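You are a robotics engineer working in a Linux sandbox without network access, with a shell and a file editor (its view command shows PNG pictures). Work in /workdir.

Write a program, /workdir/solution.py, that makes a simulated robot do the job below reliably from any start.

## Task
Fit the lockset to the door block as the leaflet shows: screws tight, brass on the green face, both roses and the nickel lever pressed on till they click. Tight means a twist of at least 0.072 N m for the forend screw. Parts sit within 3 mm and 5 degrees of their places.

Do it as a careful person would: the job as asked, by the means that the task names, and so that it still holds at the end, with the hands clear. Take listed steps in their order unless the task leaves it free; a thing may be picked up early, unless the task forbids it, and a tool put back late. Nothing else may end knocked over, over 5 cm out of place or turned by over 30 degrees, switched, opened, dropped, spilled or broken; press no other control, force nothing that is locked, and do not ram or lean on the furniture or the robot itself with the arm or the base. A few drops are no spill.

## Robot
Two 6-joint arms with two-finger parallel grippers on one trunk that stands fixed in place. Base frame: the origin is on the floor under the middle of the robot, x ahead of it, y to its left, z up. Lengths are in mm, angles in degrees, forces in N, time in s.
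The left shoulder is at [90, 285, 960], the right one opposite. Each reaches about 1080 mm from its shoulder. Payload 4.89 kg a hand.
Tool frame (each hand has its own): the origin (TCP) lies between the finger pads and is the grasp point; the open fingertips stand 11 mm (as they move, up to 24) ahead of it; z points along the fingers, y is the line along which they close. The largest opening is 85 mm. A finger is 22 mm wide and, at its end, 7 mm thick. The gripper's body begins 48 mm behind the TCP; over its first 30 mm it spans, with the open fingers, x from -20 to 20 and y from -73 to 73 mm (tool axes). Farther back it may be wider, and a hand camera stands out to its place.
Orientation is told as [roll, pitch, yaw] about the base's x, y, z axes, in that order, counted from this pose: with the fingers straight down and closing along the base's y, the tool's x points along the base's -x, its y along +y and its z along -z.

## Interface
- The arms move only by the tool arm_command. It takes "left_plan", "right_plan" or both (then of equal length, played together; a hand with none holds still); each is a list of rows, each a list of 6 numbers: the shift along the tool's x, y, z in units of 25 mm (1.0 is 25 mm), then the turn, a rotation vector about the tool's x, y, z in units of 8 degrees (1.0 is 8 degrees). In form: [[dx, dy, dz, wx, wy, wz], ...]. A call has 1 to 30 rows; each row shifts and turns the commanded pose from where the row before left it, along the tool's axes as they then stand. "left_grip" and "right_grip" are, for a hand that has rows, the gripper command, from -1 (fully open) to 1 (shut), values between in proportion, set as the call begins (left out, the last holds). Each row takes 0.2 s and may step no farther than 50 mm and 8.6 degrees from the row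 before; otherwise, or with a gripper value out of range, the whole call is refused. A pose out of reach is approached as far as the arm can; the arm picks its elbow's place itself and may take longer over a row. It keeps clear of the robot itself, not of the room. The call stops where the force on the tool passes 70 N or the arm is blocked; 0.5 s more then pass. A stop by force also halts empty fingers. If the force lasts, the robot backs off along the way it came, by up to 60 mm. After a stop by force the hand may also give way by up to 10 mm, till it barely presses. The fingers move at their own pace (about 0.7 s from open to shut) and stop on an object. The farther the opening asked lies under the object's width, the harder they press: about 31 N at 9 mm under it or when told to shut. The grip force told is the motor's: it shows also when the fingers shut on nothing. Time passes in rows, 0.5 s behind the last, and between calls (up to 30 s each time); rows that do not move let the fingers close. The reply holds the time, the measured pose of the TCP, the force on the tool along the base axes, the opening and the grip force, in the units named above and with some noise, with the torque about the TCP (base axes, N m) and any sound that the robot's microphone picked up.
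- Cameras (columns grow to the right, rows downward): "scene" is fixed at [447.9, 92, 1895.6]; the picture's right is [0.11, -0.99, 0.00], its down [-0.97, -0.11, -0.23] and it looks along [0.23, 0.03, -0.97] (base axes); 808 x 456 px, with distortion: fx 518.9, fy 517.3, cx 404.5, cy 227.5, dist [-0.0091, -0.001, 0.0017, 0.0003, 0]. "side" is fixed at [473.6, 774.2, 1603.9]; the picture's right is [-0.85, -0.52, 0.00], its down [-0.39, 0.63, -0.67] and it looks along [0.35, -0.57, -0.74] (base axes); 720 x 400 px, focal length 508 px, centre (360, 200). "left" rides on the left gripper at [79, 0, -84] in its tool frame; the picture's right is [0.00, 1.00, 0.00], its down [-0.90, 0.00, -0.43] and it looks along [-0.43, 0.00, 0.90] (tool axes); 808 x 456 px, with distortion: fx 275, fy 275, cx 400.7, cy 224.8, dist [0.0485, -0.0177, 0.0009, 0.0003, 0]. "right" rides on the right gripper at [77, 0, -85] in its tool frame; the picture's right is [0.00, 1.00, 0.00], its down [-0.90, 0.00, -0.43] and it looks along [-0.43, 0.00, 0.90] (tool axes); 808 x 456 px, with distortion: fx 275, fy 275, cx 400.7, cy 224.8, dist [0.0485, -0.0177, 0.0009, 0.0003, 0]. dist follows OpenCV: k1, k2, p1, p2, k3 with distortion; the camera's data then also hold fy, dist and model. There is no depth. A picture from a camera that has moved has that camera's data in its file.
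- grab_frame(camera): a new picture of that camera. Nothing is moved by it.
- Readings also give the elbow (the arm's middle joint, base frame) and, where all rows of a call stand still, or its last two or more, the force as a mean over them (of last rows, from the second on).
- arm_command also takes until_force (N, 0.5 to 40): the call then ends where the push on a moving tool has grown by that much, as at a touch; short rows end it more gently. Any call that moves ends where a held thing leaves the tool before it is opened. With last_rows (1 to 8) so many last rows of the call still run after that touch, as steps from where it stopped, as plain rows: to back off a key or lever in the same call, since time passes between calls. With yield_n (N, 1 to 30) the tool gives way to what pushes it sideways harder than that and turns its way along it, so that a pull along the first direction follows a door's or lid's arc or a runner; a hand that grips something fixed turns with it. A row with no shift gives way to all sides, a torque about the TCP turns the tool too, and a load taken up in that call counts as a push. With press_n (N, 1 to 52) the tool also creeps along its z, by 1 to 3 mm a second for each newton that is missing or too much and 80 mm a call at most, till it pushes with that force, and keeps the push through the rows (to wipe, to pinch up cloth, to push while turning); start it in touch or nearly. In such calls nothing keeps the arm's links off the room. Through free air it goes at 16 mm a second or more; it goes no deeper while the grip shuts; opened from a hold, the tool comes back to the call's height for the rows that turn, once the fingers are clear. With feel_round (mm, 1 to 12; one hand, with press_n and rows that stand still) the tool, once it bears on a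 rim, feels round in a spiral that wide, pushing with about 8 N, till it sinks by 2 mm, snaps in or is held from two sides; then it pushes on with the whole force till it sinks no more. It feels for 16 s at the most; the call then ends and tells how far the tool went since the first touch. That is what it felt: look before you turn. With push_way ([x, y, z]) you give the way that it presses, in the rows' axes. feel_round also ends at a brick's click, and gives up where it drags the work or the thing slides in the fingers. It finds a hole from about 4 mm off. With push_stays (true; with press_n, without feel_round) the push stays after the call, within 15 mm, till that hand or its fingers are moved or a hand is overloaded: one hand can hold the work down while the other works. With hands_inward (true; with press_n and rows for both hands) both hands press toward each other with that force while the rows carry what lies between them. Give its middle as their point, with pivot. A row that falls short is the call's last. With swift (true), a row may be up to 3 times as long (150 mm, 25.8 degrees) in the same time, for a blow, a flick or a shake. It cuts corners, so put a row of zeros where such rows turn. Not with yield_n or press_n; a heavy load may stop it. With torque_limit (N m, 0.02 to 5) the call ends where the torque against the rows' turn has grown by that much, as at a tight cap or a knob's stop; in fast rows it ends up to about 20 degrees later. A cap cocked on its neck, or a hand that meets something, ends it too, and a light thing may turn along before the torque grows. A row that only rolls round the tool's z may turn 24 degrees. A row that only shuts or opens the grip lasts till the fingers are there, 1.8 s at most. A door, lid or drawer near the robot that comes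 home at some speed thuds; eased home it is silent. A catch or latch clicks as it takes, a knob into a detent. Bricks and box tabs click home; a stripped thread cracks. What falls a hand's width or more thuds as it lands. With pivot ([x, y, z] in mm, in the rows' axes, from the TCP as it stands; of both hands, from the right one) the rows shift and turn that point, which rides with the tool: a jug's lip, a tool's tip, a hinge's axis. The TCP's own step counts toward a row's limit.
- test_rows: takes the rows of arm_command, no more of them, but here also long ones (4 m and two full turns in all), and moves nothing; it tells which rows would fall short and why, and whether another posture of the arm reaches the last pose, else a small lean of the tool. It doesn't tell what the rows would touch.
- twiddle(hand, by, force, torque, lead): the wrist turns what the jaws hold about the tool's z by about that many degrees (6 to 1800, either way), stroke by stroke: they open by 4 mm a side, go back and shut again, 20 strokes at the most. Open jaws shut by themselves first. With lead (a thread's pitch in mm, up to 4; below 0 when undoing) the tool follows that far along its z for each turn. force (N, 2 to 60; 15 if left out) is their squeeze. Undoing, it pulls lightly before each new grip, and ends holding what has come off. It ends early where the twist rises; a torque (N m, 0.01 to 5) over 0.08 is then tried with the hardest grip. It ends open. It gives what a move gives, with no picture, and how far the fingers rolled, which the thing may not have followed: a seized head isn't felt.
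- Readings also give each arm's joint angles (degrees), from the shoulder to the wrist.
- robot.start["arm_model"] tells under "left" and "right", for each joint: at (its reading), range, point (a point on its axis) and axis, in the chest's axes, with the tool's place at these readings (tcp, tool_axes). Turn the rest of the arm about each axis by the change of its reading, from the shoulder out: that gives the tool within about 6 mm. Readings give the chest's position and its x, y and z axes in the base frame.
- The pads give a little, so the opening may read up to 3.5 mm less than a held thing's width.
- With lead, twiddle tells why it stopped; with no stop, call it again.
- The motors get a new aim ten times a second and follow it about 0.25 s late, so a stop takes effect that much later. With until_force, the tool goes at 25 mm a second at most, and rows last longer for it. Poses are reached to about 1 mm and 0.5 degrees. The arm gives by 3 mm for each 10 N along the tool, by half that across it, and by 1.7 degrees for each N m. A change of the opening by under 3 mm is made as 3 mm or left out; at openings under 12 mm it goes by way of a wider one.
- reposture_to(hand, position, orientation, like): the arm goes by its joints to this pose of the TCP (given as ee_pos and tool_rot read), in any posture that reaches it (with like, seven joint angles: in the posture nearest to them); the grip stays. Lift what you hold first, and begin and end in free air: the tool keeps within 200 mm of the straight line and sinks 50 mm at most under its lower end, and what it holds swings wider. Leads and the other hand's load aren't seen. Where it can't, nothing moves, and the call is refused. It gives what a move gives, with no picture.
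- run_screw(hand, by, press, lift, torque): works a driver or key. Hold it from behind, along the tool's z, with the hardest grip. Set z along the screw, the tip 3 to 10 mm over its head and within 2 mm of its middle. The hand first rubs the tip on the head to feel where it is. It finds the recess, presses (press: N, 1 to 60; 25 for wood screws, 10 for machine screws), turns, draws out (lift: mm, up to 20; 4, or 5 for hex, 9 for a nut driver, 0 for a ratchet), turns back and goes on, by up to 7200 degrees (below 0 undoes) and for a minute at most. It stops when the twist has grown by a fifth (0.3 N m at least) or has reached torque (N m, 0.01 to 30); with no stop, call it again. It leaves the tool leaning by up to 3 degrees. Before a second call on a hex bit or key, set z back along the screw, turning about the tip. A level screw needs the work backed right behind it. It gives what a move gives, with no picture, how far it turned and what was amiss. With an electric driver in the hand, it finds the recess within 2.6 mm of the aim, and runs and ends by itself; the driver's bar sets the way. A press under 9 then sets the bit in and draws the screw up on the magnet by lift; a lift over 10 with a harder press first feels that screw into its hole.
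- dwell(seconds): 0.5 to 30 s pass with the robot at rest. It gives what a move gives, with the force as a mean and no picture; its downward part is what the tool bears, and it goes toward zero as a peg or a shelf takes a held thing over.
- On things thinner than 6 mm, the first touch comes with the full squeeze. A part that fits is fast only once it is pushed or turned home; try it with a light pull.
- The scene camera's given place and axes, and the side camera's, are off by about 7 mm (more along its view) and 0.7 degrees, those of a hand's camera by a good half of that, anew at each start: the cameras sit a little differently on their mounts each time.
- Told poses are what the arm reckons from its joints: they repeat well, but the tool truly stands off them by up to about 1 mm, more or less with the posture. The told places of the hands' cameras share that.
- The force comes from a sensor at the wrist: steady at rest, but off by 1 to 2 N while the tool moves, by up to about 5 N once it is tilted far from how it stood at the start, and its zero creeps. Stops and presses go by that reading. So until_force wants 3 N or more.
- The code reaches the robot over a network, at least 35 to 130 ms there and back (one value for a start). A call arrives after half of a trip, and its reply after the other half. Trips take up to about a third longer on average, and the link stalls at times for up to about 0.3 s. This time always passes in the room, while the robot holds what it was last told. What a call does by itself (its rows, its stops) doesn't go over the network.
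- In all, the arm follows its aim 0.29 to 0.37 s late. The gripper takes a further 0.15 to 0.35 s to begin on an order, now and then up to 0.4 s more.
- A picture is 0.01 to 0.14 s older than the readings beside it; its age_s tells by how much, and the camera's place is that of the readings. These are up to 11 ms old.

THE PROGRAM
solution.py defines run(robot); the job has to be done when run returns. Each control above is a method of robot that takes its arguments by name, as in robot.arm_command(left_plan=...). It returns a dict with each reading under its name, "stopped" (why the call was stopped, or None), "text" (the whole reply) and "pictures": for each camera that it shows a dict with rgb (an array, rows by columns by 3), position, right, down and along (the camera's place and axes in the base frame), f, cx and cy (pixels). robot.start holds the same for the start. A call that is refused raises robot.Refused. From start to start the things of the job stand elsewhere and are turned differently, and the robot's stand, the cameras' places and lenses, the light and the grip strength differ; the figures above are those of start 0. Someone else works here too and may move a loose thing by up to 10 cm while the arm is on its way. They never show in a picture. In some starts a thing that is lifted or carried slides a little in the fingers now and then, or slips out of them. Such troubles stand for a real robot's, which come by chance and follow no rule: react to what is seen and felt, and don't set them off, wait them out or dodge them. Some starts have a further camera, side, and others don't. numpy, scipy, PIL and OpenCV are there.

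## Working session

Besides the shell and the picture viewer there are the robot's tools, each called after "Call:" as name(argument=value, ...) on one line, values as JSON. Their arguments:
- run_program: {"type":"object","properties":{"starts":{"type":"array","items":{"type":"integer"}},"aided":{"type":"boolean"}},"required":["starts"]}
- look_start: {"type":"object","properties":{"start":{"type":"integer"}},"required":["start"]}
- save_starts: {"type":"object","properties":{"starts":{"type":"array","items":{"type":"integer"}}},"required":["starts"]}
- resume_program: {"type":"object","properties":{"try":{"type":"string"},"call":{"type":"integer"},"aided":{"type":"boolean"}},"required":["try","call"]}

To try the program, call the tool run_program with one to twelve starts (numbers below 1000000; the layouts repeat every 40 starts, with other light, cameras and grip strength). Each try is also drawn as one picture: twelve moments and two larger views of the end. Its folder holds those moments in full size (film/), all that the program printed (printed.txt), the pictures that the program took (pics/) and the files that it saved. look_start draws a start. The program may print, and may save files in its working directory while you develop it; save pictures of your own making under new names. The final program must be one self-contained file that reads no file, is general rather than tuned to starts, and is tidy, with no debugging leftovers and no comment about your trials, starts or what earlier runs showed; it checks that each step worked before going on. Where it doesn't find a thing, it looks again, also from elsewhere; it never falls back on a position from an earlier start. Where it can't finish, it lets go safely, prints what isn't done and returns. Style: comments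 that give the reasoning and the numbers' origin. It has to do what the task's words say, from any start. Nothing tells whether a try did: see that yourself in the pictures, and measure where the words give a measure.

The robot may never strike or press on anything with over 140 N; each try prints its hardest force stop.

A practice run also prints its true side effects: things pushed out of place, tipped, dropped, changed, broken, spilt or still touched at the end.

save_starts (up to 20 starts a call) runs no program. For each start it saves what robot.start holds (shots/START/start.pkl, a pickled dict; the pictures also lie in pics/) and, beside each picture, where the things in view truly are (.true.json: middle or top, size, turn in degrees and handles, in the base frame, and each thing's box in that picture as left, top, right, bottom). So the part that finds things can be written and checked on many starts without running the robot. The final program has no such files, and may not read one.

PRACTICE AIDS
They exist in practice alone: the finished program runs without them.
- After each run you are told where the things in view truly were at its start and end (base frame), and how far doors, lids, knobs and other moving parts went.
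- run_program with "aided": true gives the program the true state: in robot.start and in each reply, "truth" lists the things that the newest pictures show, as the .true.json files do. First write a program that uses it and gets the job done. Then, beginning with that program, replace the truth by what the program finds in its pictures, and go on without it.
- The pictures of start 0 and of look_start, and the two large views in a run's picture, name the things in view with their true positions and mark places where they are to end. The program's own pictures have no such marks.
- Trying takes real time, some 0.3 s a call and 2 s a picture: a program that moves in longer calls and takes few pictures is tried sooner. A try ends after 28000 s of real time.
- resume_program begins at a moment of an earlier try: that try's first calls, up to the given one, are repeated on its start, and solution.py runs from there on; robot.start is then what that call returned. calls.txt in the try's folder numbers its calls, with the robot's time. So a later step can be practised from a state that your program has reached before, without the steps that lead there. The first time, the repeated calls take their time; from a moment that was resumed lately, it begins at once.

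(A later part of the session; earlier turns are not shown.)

```bash
cd /workdir; ls; wc -l src/*
```

```text
be.sh
build_e.sh
dev
lg
log.txt
pics
res.sh
runs
shots
solution.py
src
src_bak4
src_bak5
src_bak6
src_bak7
start0
tmp
   109 src/dev.py
     1 src/e_0.py
    29 src/e_1.py
    17 src/e_10.py
    21 src/e_11.py
    12 src/e_1b.py
     7 src/e_2.py
    15 src/e_3.py
     7 src/e_4.py
    20 src/e_5.py
     7 src/e_6.py
    15 src/e_7.py
    17 src/e_8.py
     9 src/e_9.py
    46 src/e_d.py
    22 src/e_g.py
    26 src/e_t.py
    58 src/e_x.py
    17 src/e_y.py
   158 src/p0_math.py
   134 src/p1_arm.py
   267 src/p2_parts.py
   476 src/p3_vision.py
   194 src/p4_motion.py
   310 src/p5_plan.py
   318 src/p6_eyes.py
   485 src/p7_job.py
  2797 total
```

```bash
cd /workdir; cat src/p7_job.py
```

```text
# ---------------------------------------------------------------------------
# The job.
# ---------------------------------------------------------------------------

# Where a part catches on a rim, the aim is tried again this far off, in case of a steady error.
NUDGES = [(0, 0), (0, 0), (0.7, 0), (-0.7, 0), (0, 0.7), (0, -0.7)]
SNAP_FORCE = 36.0    # the roses snap at about 20 N and the nickel lever at 27 N
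HELD_FORCE = 24.0    # what a part can be pushed with before it slides between the pads
SCREW_TORQUE = 0.09  # the 0.072 N m asked for, plus twice the noise of the wrist's sensor
SCREW_LIMIT = 0.18   # a twist that the thread bears without harm
HEAD_DEPTH = 3.4     # the head is 4 mm high, and the pads slip off the dome that is its upper half
SCREW_LEAD = 0.7     # an M4 thread
STROKE = 64.0        # degrees, in eight rows
SCREW_CLEAR = 22.0   # from a seated head, the fingertips are then clear of the bolts


@contextlib.contextmanager
def trying(grasp):
    """A grasp that leads to trouble becomes less likely to be chosen again."""
    try:
        yield
    except Trouble:
        grasp.cost += 3
        raise


class Fitter(Eyes):
    """The steps of the job.  Each raises Trouble if it did not work, and leaves things so that it can be tried again."""

    block_was = None   # where the slotted block stood before it was slid aside

    def close_on(self, hand, part, grasp):
        """From just behind a grasp, go in and shut the fingers; come back if that goes amiss."""
        start, tool = self.tool(hand), self.where(part) @ grasp.pose
        self.straight(hand, tool @ shift(0, 0, 10 - BACK))
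        if part.shape is SCREW:
            # The pads must reach within a millimetre of the table, so they feel for it.
            self.settle(hand, tool @ shift(0, 0, -8), until_force=6)
            if self.straight(hand, shift(0, 0, -3) @ tool, 2, until_force=4):
                self.straight(hand, shift(0, 0, 0.5) @ self.tool(hand))
        else:
            self.straight(hand, tool, 5, until_force=7, still=2)
        if apart(self.tool(hand), tool)[0] < 3.5:
            least = 1.5 if part.shape is SCREW and not grasp.fits else grasp.width - 3.5
            if least < self.grip(hand, 0) < grasp.width + 3:
                return
            self.grip(hand, grasp.opening)
        self.straight(hand, start)
        raise Trouble(f"the {hand} hand got no proper hold of the {part.name}")

    def let_go(self, hand, grasp):
        self.grip(hand, grasp.opening)
        self.straight(hand, self.tool(hand) @ shift(0, 0, -BACK))

    def take(self, part, hand, grasp, pose):
        """Take hold of a lying thing.  Returns False if the last look shows it moved, so that a new plan is needed."""
        self.park(OTHER[hand])
        self.move(hand, pose @ grasp.pose @ shift(0, 0, -BACK), grasp.opening)
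        part.pose, pictures = pose, [self.snap(hand)]
        self.review(pictures, but=part)
        seen = self.refit(part, pictures)
        if seen.share < FAINTLY:
            part.misses.append(pose)
            part.lose(pose)
            return False
        part.pose = seen.pose
        distance, angle = apart(pose @ grasp.pose, seen.pose @ grasp.pose)
        if distance > 5 or angle > 8:
            return False
        try:
            self.close_on(hand, part, grasp)
        except Trouble:
            part.misses.append(pose)
            part.lose(pose)
            raise
        part.pose, part.hand, part.grasp, part.misses = None, hand, grasp.but(grasp.pose), []
        return True

    def put(self, part, pose):
        """Lower a held thing to the table at this pose, and let go of it."""
        hand, grasp = part.hand, part.grasp
        self.straight(hand, shift(0, 0, -3) @ pose @ grasp.pose, 4, until_force=4)
        part.pose, part.hand = shift(*(self.where(part) - pose)[:2, 3], 0) @ pose, None
        self.let_go(hand, grasp)

    def lay_down(self, part, regrasp=True):
        """Lay a held part on a free spot; for a regrasp, on one from which it can be taken well."""
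        poses = self.places(part)[:12]
        if regrasp:
            poses.sort(key=lambda pose: -self.chain(part, pose)[0])
        self.park(OTHER[part.hand])
        for pose in poses:
            try:
                self.move(part.hand, shift(0, 0, 22) @ pose @ part.grasp.pose)
            except NoWay:
                continue
            return self.put(part, pose)
        raise Trouble(f"there is no place to lay the {part.name} down")

    def hand_over(self, part, taker, grasp, pose):
        giver = part.hand
        self.move(giver, pose @ part.grasp.pose)
        self.gauge(part, [self.snap(giver)])
        if self.agree(part.grasp, grasp):
            self.move(taker, self.where(part) @ grasp.pose @ shift(0, 0, -BACK), grasp.opening)
            self.gauge(part, [self.snap(giver), self.snap(taker)])
            self.close_on(taker, part, grasp)
            given, part.hand, part.grasp = part.grasp, taker, grasp.but(grasp.pose)
            self.let_go(giver, given)

    def stayed(self, part):
        """Whether a part that was lost at its hole has stayed in it."""
        if part.lost_at is None or np.linalg.norm(
                carry(inv(self.door @ part.home), part.lost_at)[:2] - part.shape.middle[:2]) > 15:
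            return False
        if part.shape is not SCREW:
            return self.inspect(part) is not None
        hand, seat = self.over_screw(part)
        out = self.feel_head(hand, seat)
        self.straight(hand, seat @ shift(0, 0, -SCREW_CLEAR))
        if out > 7:   # one that lies across the hole comes to 5 mm
            part.pose, part.fitted = self.door @ part.home @ shift(0, 0, out), True
        return part.fitted

    def fetch(self, part):
        """Get a part into a hand, so held that it can be put home."""
        for _ in range(12):
            if self.where(part) is None and not self.stayed(part):
                self.find(part)
            if part.fitted:
                return
            chain = self.chain(part)[1]
            if not part.hand:
                step = chain[0] if chain else self.any_pick(part)
                with trying(step[1]):
                    taken = self.take(part, *step)
                if taken:
                    self.straight(part.hand, shift(0, 0, part.grasp.lift) @ self.tool(part.hand), 12)
            elif not chain:
                self.lay_down(part)
            elif len(chain) > 1:
                with trying(chain[1][1]):
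                    self.hand_over(part, *chain[1])
            else:
                return
        raise Trouble(f"the {part.name} could not be taken in a way that lets it be fitted")

    def any_pick(self, part):
        """The best way to take a part at all, to lay it down where there is more room; if need be, with less berth."""
        for less in (0, 3):
            picks = self.picks(part, part.grasps + part.nips, part.pose, [s.grown(-less) for s in self.solids(but=part)])
            if picks:
                hand, grasp = max(picks, key=lambda pick: min(picks[pick][0], 14) - pick[1].cost)
                return hand, grasp, picks[hand, grasp][1]
        part.lose(part.pose)
        raise Trouble(f"no hand can get at the {part.name}")

    def present(self, part):
        """Bring a held part before its hole.  Returns the twin of its home that the arm gets to best."""
        ease = self.fit_ease(part.hand, part, part.grasp, self.solids(but=part))
        if ease.max() <= 0:
            raise NoWay(f"the {part.name} is not so held that it can be put home")
        homes = self.homes(part)
        home = homes[np.argmax(ease - [apart(home, self.where(part))[1] / 20 for home in homes])]
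        self.move(part.hand, home @ shift(0, 0, part.stroke + AHEAD) @ part.grasp.pose)
        return home

    def aim(self, part):
        """Measure a held part against the door, seen from both hands.  Returns its home as its own arm reckons it."""
        hand, balls = part.hand, part.shape.balls
        lead = balls[balls[:, 2] - balls[:, 3] < (balls[:, 2] - balls[:, 3]).min() + 3, :3]
        points = np.r_[lead[::1 + len(lead) // 12], balls[::1 + len(balls) // 6, :3]]
        home = self.present(part)
        for _ in range(3):
            # One camera cannot tell how far away a thing is, so the other hand's looks from the side.
            thought = self.where(part)
            sight = unit(carry(thought, points).mean(0) - (self.tool(hand) @ self.lenses[hand])[:3, 3])
            try:
                pictures = [self.look([OTHER[hand]], carry(thought, points), 150, -0.3 * Z,
                                      across=[1.2 * sight, 0.9 * home[:3, 2]], but=part)]
            except NoWay:
                pictures = []
            pictures.append(self.snap(hand))
            correction = [self.register(picture, part) for picture in pictures][-1]
            if not self.gauge(part, pictures, correction):
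                raise Trouble(f"the {part.name} cannot be made out in the hand")
            distance, angle = apart(thought, self.where(part))
            self.park(OTHER[hand])
            home = self.present(part)
            if distance < 4 and angle < 4:
                break
        return inv(correction) @ home

    def push(self, part, home, force):
        """Push a held part along its way home, with this force at most.  Returns how far from home it stays."""
        # The arm gives by 0.3 mm a newton.  A screw only has to stand in its hole: it sinks on by itself.
        end = part.short if part.shape is SCREW else -1 - 0.3 * force
        way = carry(inv(home), self.where(part)[:3, 3])[2] - end
        self.straight(part.hand, shift(-way * home[:3, 2]) @ self.tool(part.hand), 4, until_force=force)
        return carry(inv(home), self.where(part)[:3, 3])[2]

    def insert(self, part):
        """Put a held part into its hole, and let go of it there."""
        hand, snaps, screw = part.hand, self.snaps, part.shape is SCREW
        enough = part.short + (5 if screw else 2)
        for nudge in NUDGES:
            self.stop_backing()
            home = self.aim(part) @ shift(*nudge, 0)
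            self.back(part)
            tip = inv(part.grasp.pose) @ shift(0, 0, -24) if screw else None
            self.settle(hand, home @ shift(0, 0, part.stroke) @ part.grasp.pose, tip, until_force=6)
            out = self.push(part, home, 4 if screw else 8)
            # A screw would only tip over between the pads; the others can feel their way in.
            for _ in range(0 if screw else 3):
                if out > enough:
                    self.press(hand, -home[:3, 2], 12, 4, feel_round=3)
                    before, out = out, self.push(part, home, 8)
                    if out > before - 1.5:
                        break
            if out < enough:
                break
            self.straight(hand, shift(home[:3, 2] * (part.stroke + AHEAD - out)) @ self.tool(hand), 10)
        else:
            raise Trouble(f"the {part.name} does not go in")
        if not screw:
            self.push(part, home, HELD_FORCE if part.short else 14)
            part.fast |= self.snaps > snaps
        part.pose, part.hand, part.fitted = self.door @ part.home @ shift(0, 0, 0 if part.fast else part.short), None, True
        self.let_go(hand, part.grasp)

    def press_on(self, part, hand, force, **options):
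        """Press a fitted part toward the door with the fingertips."""
        ease, touch, opening = self.presses(part, hand)
        if ease <= 0:
            raise NoWay(f"the {hand} hand cannot get at the {part.name} to press it")
        home = self.door @ part.home
        out = home[:3, 2]
        self.move(hand, shift(part.pose[:3, 3] - home[:3, 3] + 18 * out) @ touch, opening)
        self.straight(hand, shift(-4 * out) @ touch, 3, until_force=7)
        self.press(hand, -out, force, **options)

    def draw_back(self, hand, part):
        # A press leaves the commanded pose up to 18 mm deeper than the tool, so the first move falls short.
        away = shift(22 * part.pose[:3, 2]) @ self.tool(hand)
        for _ in range(2):
            self.straight(hand, away)

    def back(self, part):
        """The brass lever sits loose, and must be held against the nickel lever's push."""
        if part.shape is NICKEL_LEVER and not self.backing:
            hand = OTHER[part.fitters[0]]
            self.press_on(self.parts[6], hand, SNAP_FORCE + 4, push_stays=True)
            self.backing = hand

    def stop_backing(self):
        hand, self.backing = self.backing, None
        if hand:
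            self.draw_back(hand, self.parts[6])

    def press_home(self, part):
        """Press a fitted part home, and listen for its snap."""
        self.back(part)
        hand = max(part.fitters, key=lambda hand: self.presses(part, hand)[0])
        self.park(OTHER[hand])
        snaps = self.snaps
        self.press_on(part, hand, SNAP_FORCE if part.short else 15)
        part.fast |= self.snaps > snaps
        self.draw_back(hand, part)

    def over_screw(self, screw):
        """Bring a hand over a screw's hole.  Returns the hand, and its pose with the shut fingertips on the seated head.

        The fingers close across the door, which keeps them off the deadbolt.  At the end of its reach
        the hand leans about its closing line instead, and has the head near the pads' lower corner.
        """
        head, along = (self.door @ screw.home)[:3, 3], self.door[:3, 0]
        for lean in np.arange(0, 10, 0.5):
            ways = []
            for hand in HANDS:
                inward = (ARM_BASE * (1, -1 if hand == "left" else 1, 1) - head) * (X + Y)
                seat = (frame(head, -Z, inward if lean else along * (along @ inward)) @ turn(Y, -lean)
                        @ shift(-min(2 * lean, 7), 0, -fingertip(0)))
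                poses = np.r_[self.arc(seat, -8), [seat @ shift(0, 0, -SCREW_CLEAR)]]
                ways.append((leeway(joints_for(hand, poses)).min(), hand, seat))
            ease, hand, seat = max(ways, key=lambda way: way[0])
            if ease > 1:
                self.park(OTHER[hand])
                self.move(hand, seat @ shift(0, 0, -SCREW_CLEAR), 30)
                return hand, inv(self.register(self.snap(hand), screw)) @ seat
        raise NoWay(f"the {screw.name} is out of reach")

    @staticmethod
    def arc(seat, depth):
        """The tool's poses in one clockwise stroke about a screw.  A longer one would bring a finger to the deadbolt."""
        lean = math.degrees(math.acos(min(-seat[2, 2], 1)))
        head = shift(carry(seat, (min(2 * lean, 7), 0, fingertip(0))))
        return np.array([head @ turn(Z, angle) @ inv(head) @ seat @ shift(0, 0, depth)
                         for angle in np.linspace(STROKE / 2, -STROKE / 2, 9)])

    def feel_head(self, hand, seat):
        """Set the shut fingertips on a screw's head.  Returns how high it stands over its seat: -4 on the bare forend."""
        self.move(hand, seat @ shift(0, 0, -SCREW_CLEAR), 0)
        self.settle(hand, seat @ shift(0, 0, -12), until_force=5)
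        self.straight(hand, seat @ shift(0, 0, 4), 2, until_force=4)
        return -carry(inv(seat), self.tool(hand)[:3, 3])[2]

    def centre(self, hand, seat, opening):
        """Shut the fingers on a screw's head, or open them, and move seat toward where the head draws the tool."""
        before, shutting = self.tool(hand), opening < self.opening(hand)
        self.grip(hand, opening)
        drawn = carry(inv(before), self.tool(hand)[:3, 3])[1] * (1 if shutting else -1)
        seat[:3, 3] += 0.5 * drawn * before[:3, 1] * (X + Y)

    def ratchet(self, hand, seat, out, strokes, torque, lead=0.0):
        """Turn a screw between the fingers, stroke by stroke.  Returns whether the twist rose so high.

        Its head stands out over its seat by so much at first.
        """
        stopped = None
        self.straight(hand, seat @ shift(0, 0, -out - 2), opening=14)
        self.settle(hand, seat @ shift(0, 0, HEAD_DEPTH - out), until_force=5)
        for stroke in range(strokes):
            arc = self.arc(seat, HEAD_DEPTH - out + lead * stroke * STROKE / 360)
            if stopped or self.straight(hand, arc[0], until_force=15):
                break
            self.centre(hand, seat, 0)
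            if not 7 < self.opening(hand) < 11:
                break
            stopped = self.play(hand, arc[1:], start=arc[0], torque_limit=torque)
            self.centre(hand, seat, 14)
        self.straight(hand, self.tool(hand) @ shift(0, 0, -8), opening=14)
        return "torque" in str(stopped)

    def tighten(self, screw):
        """Run a screw in between the fingers until its head is down, and go on until its twist is felt to be enough."""
        hand, seat = self.over_screw(screw)
        out = self.feel_head(hand, seat)
        for rounds in range(8):   # the thread's six turns take three of them
            if out < -2 or screw.fast:
                break
            stiff = self.ratchet(hand, seat, out, 13, SCREW_TORQUE, SCREW_LEAD)
            before, out = out, self.feel_head(hand, seat)
            if -2 < out < 1.3 and (stiff or out > before - 0.5):
                # The pads slip at little more than the twist asked for, but each stroke gains a little even so.
                # After many such strokes, half the margin will do for a weak grip.
                self.ratchet(hand, seat, out, 16, SCREW_LIMIT)
                screw.fast = self.ratchet(hand, seat, out, 3, SCREW_TORQUE - 0.009 * (rounds > 3))
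                out = self.feel_head(hand, seat)
        self.straight(hand, seat @ shift(0, 0, -SCREW_CLEAR))
        screw.pose = self.door @ screw.home @ shift(0, 0, 0 if screw.fast else out)
        if out < -2:
            screw.lose(screw.pose)
        if not screw.fast:
            raise Trouble(f"the {screw.name} " + ("does not get tight" if screw.fitted else "is not in its hole"))

    def fasten(self, part):
        """Get a part that sits in the door home and fast, and see that it is."""
        out, most = 0, 2.3 if part in self.parts[6:] else 1.5   # the levers have 1.5 mm of play between them
        for tries in range(4):
            if out > most or not part.fast:
                self.press_home(part)
            self.stop_backing()
            out = self.inspect(part)
            if out is None:
                part.lose(part.pose)
                raise Trouble(f"the {part.name} has not stayed in the door")
            # What is home and does not snap under three full presses has snapped before.
            part.fast |= tries > 1 and out < most - 0.5
            if part.fast and out < most:
                return
        raise Trouble(f"the {part.name} does not go home")

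    def locate(self, thing):
        if thing.pose is not None:
            seen = self.refit(thing, [self.look_at(thing, thing.pose)])
            thing.pose = seen.pose
            if seen.share < LIKELY:
                thing.lose(seen.pose)
        if thing.pose is None:
            self.find(thing)

    def slide(self, thing, goals, cost):
        """Slide a thing over the table to one of these poses, barely lifted."""
        hand, grasp, twin, goal = self.shove(thing, goals, cost / 5)
        if self.take(thing, hand, grasp, thing.pose @ twin):
            self.straight(hand, shift(0, 0, 1.5) @ self.tool(hand))
            self.straight(hand, shift(0, 0, 1.5) @ goal @ twin @ grasp.pose, 6, until_force=15)
            self.put(thing, shift(0, 0, -1.5) @ self.where(thing))
        self.locate(thing)

    def clear_way(self, part):
        """The brass lever's handle hangs down as it goes in, and the empty block may stand in its way."""
        block, sweep = self.furniture[2], self.sweep(part)
        if part.shape is not BRASS_LEVER or part.hand:
            return
        self.locate(block)
        for _ in range(5):
            if gaps(block.shape, block.pose[None], sweep)[0] > 3:
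                return
            self.block_was = block.pose if self.block_was is None else self.block_was
            goals, cost = self.near(block.pose, 160, 3000)
            free = gaps(block.shape, goals, sweep) > 7
            self.slide(block, goals[free], cost[free])
        raise Trouble(f"the {block.name} stays in the {part.name}'s way")

    def put_back(self):
        """Slide the block back, unless it is well within the 5 cm and 30 degrees allowed."""
        block = self.furniture[2]
        for _ in range(4 * (self.block_was is not None)):
            self.locate(block)
            offs = [apart(block.pose, was) for was in self.block_was @ block.shape.twins]
            twin = np.argmin([angle for _, angle in offs])
            if offs[twin][0] < 40 and offs[twin][1] < 20:
                return
            self.slide(block, *self.near(self.block_was @ block.shape.twins[twin], 36, 600))

    def pair_screws(self):
        """The screws are alike: give each the hole that it is taken to more easily."""
        screws = self.parts[1:3]
        if all(screw.pose is not None and not screw.fitted for screw in screws):
            worths = []
            for _ in range(2):
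                worths.append(sum(max(self.chain(screw)[0], -20) for screw in screws))
                screws[0].pose, screws[1].pose = screws[1].pose, screws[0].pose
            if worths[1] > worths[0]:
                screws[0].pose, screws[1].pose = screws[1].pose, screws[0].pose

    def fit_part(self, part):
        if part is self.parts[1]:
            self.pair_screws()
        if not part.fitted:
            self.clear_way(part)
            self.fetch(part)
        if not part.fitted:
            try:
                self.insert(part)
            except Trouble:
                if part.hand:   # after a second failure in one hold, it is taken anew
                    part.grasp.fits, part.grasp.failed = not part.grasp.failed, True
                raise
        if part.shape is not SCREW:
            self.fasten(part)
        elif not part.fast:
            self.tighten(part)

    def persist(self, step, *arguments, tries=6):
        """Try a step until it works.  Returns whether it did."""
        for _ in range(tries):
            try:
                self.stop_backing()
                step(*arguments)
                return True
            except Trouble as trouble:
                print(f"Trouble: {trouble}.")
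        return False

    def clear_hands(self):
        for hand in HANDS:
            if self.held(hand):
                self.lay_down(self.held(hand), regrasp=False)
        for hand in HANDS:
            self.park(hand)

    def work(self):
        """Do the job.  Returns the names of the parts that are not done."""
        to_do = list(self.parts)
        if self.persist(self.survey, tries=2):
            # The green face is the left one, so the left hand backs the brass lever.
            self.parts[7].fitters = ("right",)
            while to_do and self.persist(self.fit_part, to_do[0], tries=12):
                to_do.pop(0)
            self.persist(self.clear_hands, tries=3)
            self.persist(self.put_back, tries=3)
            # Nothing but friction holds the cylinder, and the hands have been at work close by it.
            if not to_do and not self.persist(self.fit_part, self.parts[4]):
                to_do.append(self.parts[4])
        self.persist(self.clear_hands, tries=3)
        return [part.name for part in to_do]


def run(robot):
    left = Fitter(robot).work()
    print("Not done: " + ", ".join(left) + "." if left else "The lockset is fitted.")
```

```bash
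cd /workdir; cat src/p0_math.py src/p1_arm.py
```

```text
import collections
import contextlib
import copy
import functools
import itertools
import math

import cv2
import numpy as np
from scipy.ndimage import maximum_filter
from scipy.optimize import least_squares
from scipy.sparse.csgraph import dijkstra
from scipy.spatial.distance import cdist
from scipy.spatial.transform import Rotation

HANDS = ("left", "right")
OTHER = {"left": "right", "right": "left"}
X, Y, Z = np.eye(3)
CORNERS = np.array([[1, 1], [-1, 1], [-1, -1], [1, -1]])


class Trouble(Exception):
    """A step did not work out; the caller may try it another way."""


class NoWay(Trouble):
    """A move was not even begun, for want of reach or of room."""


# ---------------------------------------------------------------------------
# Poses are 4 x 4 matrices, in millimetres and degrees.
# ---------------------------------------------------------------------------

def unit(v):
    v = np.asarray(v, float)
    return v / np.maximum(np.linalg.norm(v, axis=-1, keepdims=True), 1e-9)


def shift(*v):
    pose = np.eye(4)
    pose[:3, 3] = v[0] if len(v) == 1 else v
    return pose


def turn(axis, degrees):
    pose = np.eye(4)
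    pose[:3, :3] = Rotation.from_rotvec(unit(axis) * degrees, degrees=True).as_matrix()
    return pose


def frame(origin, z, x):
    """The pose at origin with this z axis, and its x axis as near to x as can be."""
    z = unit(z)
    y = unit(np.cross(z, x))
    pose = shift(origin)
    pose[:3, :3] = np.array([np.cross(y, z), y, z]).T
    return pose


def inv(pose):
    return np.linalg.inv(pose)


def carry(pose, points):
    """Points given in a pose's own axes, in the axes that the pose is given in."""
    return np.asarray(points, float) @ np.swapaxes(pose[..., :3, :3], -1, -2) + (
        pose[..., None, :3, 3] if pose.ndim > 2 else pose[:3, 3])


def poses_at(places, turns):
    poses = np.tile(np.eye(4), (len(places), 1, 1))
    poses[:, :3, :3], poses[:, :3, 3] = turns.as_matrix(), places
    return poses


def pose_of(step):
    """Six numbers (a shift, then a rotation vector) as a pose."""
    pose = shift(step[:3])
    pose[:3, :3] = Rotation.from_rotvec(step[3:], degrees=True).as_matrix()
    return pose


def step_of(pose):
    return np.r_[pose[:3, 3], Rotation.from_matrix(pose[:3, :3]).as_rotvec(degrees=True)]


def apart(a, b):
    """The distance and the angle between two poses."""
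    step = step_of(inv(a) @ b)
    return np.linalg.norm(step[:3]), np.linalg.norm(step[3:])


def line(a, b, count):
    """count poses on the straight way from a (left out) to b."""
    step = step_of(inv(a) @ b)
    return np.array([a @ pose_of(step * k / count) for k in range(1, count + 1)])


class Solid:
    """A prism whose section is a rounded rectangle: a box, a round bar or an oval bar."""

    def __init__(self, pose, size, corner=0.0):
        self.pose, self.size, self.corner = pose, np.asarray(size, float), corner

    def at(self, pose):
        return Solid(pose @ self.pose, self.size, self.corner)

    def grown(self, more):
        return Solid(self.pose, self.size + 2 * more, max(self.corner + more, 0))

    def balls(self):
        """Balls (x, y, z, radius) that about fill the prism."""
        radius = max(self.size.min() / 2, 4.0)
        free = np.maximum(self.size / 2 - radius, 0)
        grid = np.array(list(itertools.product(
            *[np.linspace(-f, f, 1 + math.ceil(f / max(radius * 0.8, 6))) for f in free])))
        if self.corner > radius:
            core = self.size[:2] / 2 - self.corner
            nearest = np.clip(grid[:, :2], -core, core)
            out = grid[:, :2] - nearest
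            reach = np.minimum(np.linalg.norm(out, axis=1, keepdims=True), self.corner - radius)
            grid[:, :2] = nearest + unit(out) * reach
        return np.c_[carry(self.pose, grid), np.full(len(grid), radius)]


def box(x, y, z, corner=0.0):
    """The prism between these limits, with its upright edges rounded."""
    limits = np.array([x, y, z], float)
    return Solid(shift(limits.mean(1)), limits[:, 1] - limits[:, 0], corner)


def bar(a, b, diameter):
    a, b = np.asarray(a, float), np.asarray(b, float)
    side = X if abs(unit(b - a)[0]) < 0.9 else Y
    return Solid(frame((a + b) / 2, b - a, side),
                 (diameter, diameter, np.linalg.norm(b - a)), diameter / 2)


class Solids:
    """Several solids, laid out so that many points can be tested at once."""

    def __init__(self, solids):
        back = np.array([inv(s.pose) for s in solids], np.float32)
        self.axes = [np.ascontiguousarray(back[:, k, :3].T) for k in range(3)]
        self.origin = [back[:, k, 3] for k in range(3)]
        self.corner = np.array([s.corner for s in solids], np.float32)
        self.half = np.array([s.size / 2 for s in solids], np.float32).T

    def distance(self, points):
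        """The signed distance from each point to the nearest solid."""
        points = points.astype(np.float32)
        x, y, z = (np.abs(points @ self.axes[k] + self.origin[k]) - self.half[k] for k in range(3))
        x, y = x + self.corner, y + self.corner
        flat = (np.sqrt(np.maximum(x, 0) ** 2 + np.maximum(y, 0) ** 2)
                + np.minimum(np.maximum(x, y), 0) - self.corner)
        return (np.sqrt(np.maximum(flat, 0) ** 2 + np.maximum(z, 0) ** 2)
                + np.minimum(np.maximum(flat, z), 0)).min(-1)


# ---------------------------------------------------------------------------
# The arms.  The lengths and ranges are those of robot.start["arm_model"]; the
# left arm is the mirror image of the right one.
# ---------------------------------------------------------------------------

ARM_BASE = np.array([60.0, -420.0, 960.0])
UPPER_ARM, FOREARM, WRIST_OUT, WRIST_ON, TOOL_LENGTH = 425.0, 392.0, 134.0, 100.0, 242.0
# The shoulder's ranges are cut to the space before the robot, and the fifth
# joint's so that the wrist keeps to one posture, well off its singularities.
JOINT_RANGE = np.array([[-75, 100], [-60, 112], [10, 160], [-63, 270], [12, 164], [-172, 172]], float)
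TOOL_AT_ZERO = np.array([[-1.0, 0, 0], [0, 0, 1], [0, 1, 0]])
MIRROR = np.diag([1.0, -1, 1, 1])
TOOL_DOWN = np.diag([-1.0, 1, -1])


def spin(axis, radians):
    """Rotation matrices about one of the base's axes, for an array of angles."""
    i, j = (axis + 1) % 3, (axis + 2) % 3
    out = np.zeros(np.shape(radians) + (3, 3))
    out[..., axis, axis] = 1
    out[..., i, i] = out[..., j, j] = np.cos(radians)
    out[..., j, i] = np.sin(radians)
    out[..., i, j] = -np.sin(radians)
    return out


def forward(hand, joints):
    """For rows of joint angles: the arm's seven corner points, and the tool's pose."""
    q = np.radians(np.atleast_2d(joints))
    axes = spin(2, q[:, 0])
    across = axes[:, :, 1]
    axes = axes @ spin(1, q[:, 1])
    elbow = ARM_BASE + UPPER_ARM * axes[:, :, 2]
    axes = axes @ spin(1, q[:, 2])
    wrist = elbow + FOREARM * axes[:, :, 2]
    axes = axes @ spin(1, -q[:, 3])
    last = wrist + WRIST_OUT * across + WRIST_ON * axes[:, :, 0]
    axes = axes @ spin(0, -q[:, 4])
    tool = np.tile(np.eye(4), (len(q), 1, 1))
    tool[:, :3, 3] = last + TOOL_LENGTH * axes[:, :, 1]
    tool[:, :3, :3] = axes @ spin(1, q[:, 5]) @ TOOL_AT_ZERO
    points = np.stack([ARM_BASE + 138 * across, elbow + 138 * across, elbow + 7 * across,
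                       wrist + 7 * across, wrist + WRIST_OUT * across, last, tool[:, :3, 3]], 1)
    if hand == "left":
        return points * [1, -1, 1], MIRROR @ tool @ MIRROR
    return points, tool


def joints_for(hand, tool):
    """The joint angles for one or many tool poses; NaN where the arm is too short."""
    if hand == "left":
        tool = MIRROR @ tool @ MIRROR
    last = tool[..., :3, 3] - TOOL_LENGTH * tool[..., :3, 2] - ARM_BASE
    with np.errstate(invalid="ignore"):
        radial = np.sqrt(last[..., 0] ** 2 + last[..., 1] ** 2 - WRIST_OUT ** 2)
        q1 = np.arctan2(last[..., 1], last[..., 0]) - np.arctan2(WRIST_OUT, radial)
        m = spin(2, -q1) @ tool[..., :3, :3] @ TOOL_AT_ZERO.T
        q5 = np.arccos(np.clip(m[..., 1, 1], -1, 1))
        pitch = np.arctan2(-m[..., 0, 1], -m[..., 2, 1])
        q6 = np.arctan2(-m[..., 1, 0], m[..., 1, 2])
        out, up = radial - WRIST_ON * np.cos(pitch), last[..., 2] + WRIST_ON * np.sin(pitch)
        q3 = np.arccos((out ** 2 + up ** 2 - UPPER_ARM ** 2 - FOREARM ** 2) / (2 * UPPER_ARM * FOREARM))
        q2 = np.arctan2(out, up) - np.arctan2(FOREARM * np.sin(q3), UPPER_ARM + FOREARM * np.cos(q3))
    joints = np.degrees(np.stack([q1, q2, q3, q2 + q3 - pitch, q5, q6], -1))
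    joints[..., 3] = (joints[..., 3] + 76) % 360 - 76
    return joints


def leeway(joints):
    """Degrees left to the nearest end of a joint's range; negative out of reach."""
    room = np.minimum(joints - JOINT_RANGE[:, 0], JOINT_RANGE[:, 1] - joints).min(-1)
    return np.nan_to_num(room, nan=-99.0)


def link_balls():
    """Balls along the links, as weights of the corner points, and their radii."""
    weights, radii = [], []
    for a, b, first, last, count, radius in (
            (0, 1, 0.15, 1.0, 7, 56), (2, 1, 0.1, 1.25, 3, 62), (2, 3, 0.12, 0.9, 8, 58), (2, 3, 1.03, 1.03, 1, 58),
            (3, 4, 0.2, 0.7, 3, 44), (4, 5, -0.25, 0.75, 4, 44), (5, 6, -0.1, 0.2, 4, 41)):
        for share in np.linspace(first, last, count):
            weights.append(np.eye(7)[a] * (1 - share) + np.eye(7)[b] * share)
            radii.append(radius)
    return np.array(weights), np.array(radii, float)


LINK_WEIGHTS, LINK_RADII = link_balls()
LONG_LINKS = 18  # so many of these balls make up the upper arm, the elbow and the forearm
FINGER_BALLS = 18  # so many of a hand's balls make up the two fingers' ends


def fingertip(opening):
    """How far the fingertips stand ahead of the TCP: they swing on links 57 mm long."""
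    return 24.1 - 57 + math.sqrt(57 ** 2 - (opening / 2 - 6) ** 2)


def hand_balls(opening):
    """The gripper with its camera as balls (x, y, z, radius), in the tool's axes.

    Each radius includes the berth that this piece is to be given: next to none
    at the fingertips, more farther back, where an error of angle counts.
    """
    tip, half = fingertip(opening), opening / 2
    finger = [(x, half + 3.5, tip - 3.5, 3.5) for x in (-7.5, 0, 7.5)]
    finger += [(x, half + 6.5, tip - back, 7) for x in (-4.5, 4.5) for back in (12, 22, 32)]
    finger += [(x, half + out, tip - 45, 11) for x in (-5, 5) for out in (10, 22)]
    outer = 52 + 0.14 * opening
    finger += [(0, (half + 22 + outer) / 2, (tip - 113) / 2, 19), (0, outer - 4, -74, 22)]
    balls = [(x, side * y, z, r) for x, y, z, r in finger for side in (-1, 1)]
    balls += [(0, y, -68, 24) for y in (-22, 0, 22)] + [(0, y, -98, 38) for y in (-20, 20)]
    balls += [(0, 0, -130, 47), (0, 0, -162, 48), (-40, 0, -104, 30), (55, 0, -108, 22), (88, 0, -98, 29)]
    return np.array(balls, float)


def hand_solids(opening):
    """What of the gripper can stand in a camera's line of sight."""
    tip, half = fingertip(opening), opening / 2
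    solids = [box((-22, 22), (-66, 66), (-100, -46)), bar((0, 0, -260), (0, 0, -95), 80)]
    for side in (0, 180):
        solids += [s.at(turn(Z, side)) for s in (
            box((-11.5, 11.5), (half - 0.3, half + 8), (tip - 38, tip + 0.5)),
            box((-11.5, 11.5), (half + 6, half + 14), (tip - 38, tip - 5)),
            box((-16, 16), (half, half + 36), (-50, tip - 36)))]
    return solids



def arm_solids(hand, joints, tool, opening):
    """What of an arm can stand in a camera's line of sight."""
    points = forward(hand, joints)[0][0]
    links = [bar(points[a], points[b], diameter) for a, b, diameter in (
        (0, 1, 115), (1, 2, 125), (2, 3, 90), (3, 4, 95), (4, 5, 95))]
    return links + [s.at(tool) for s in hand_solids(opening)]
```

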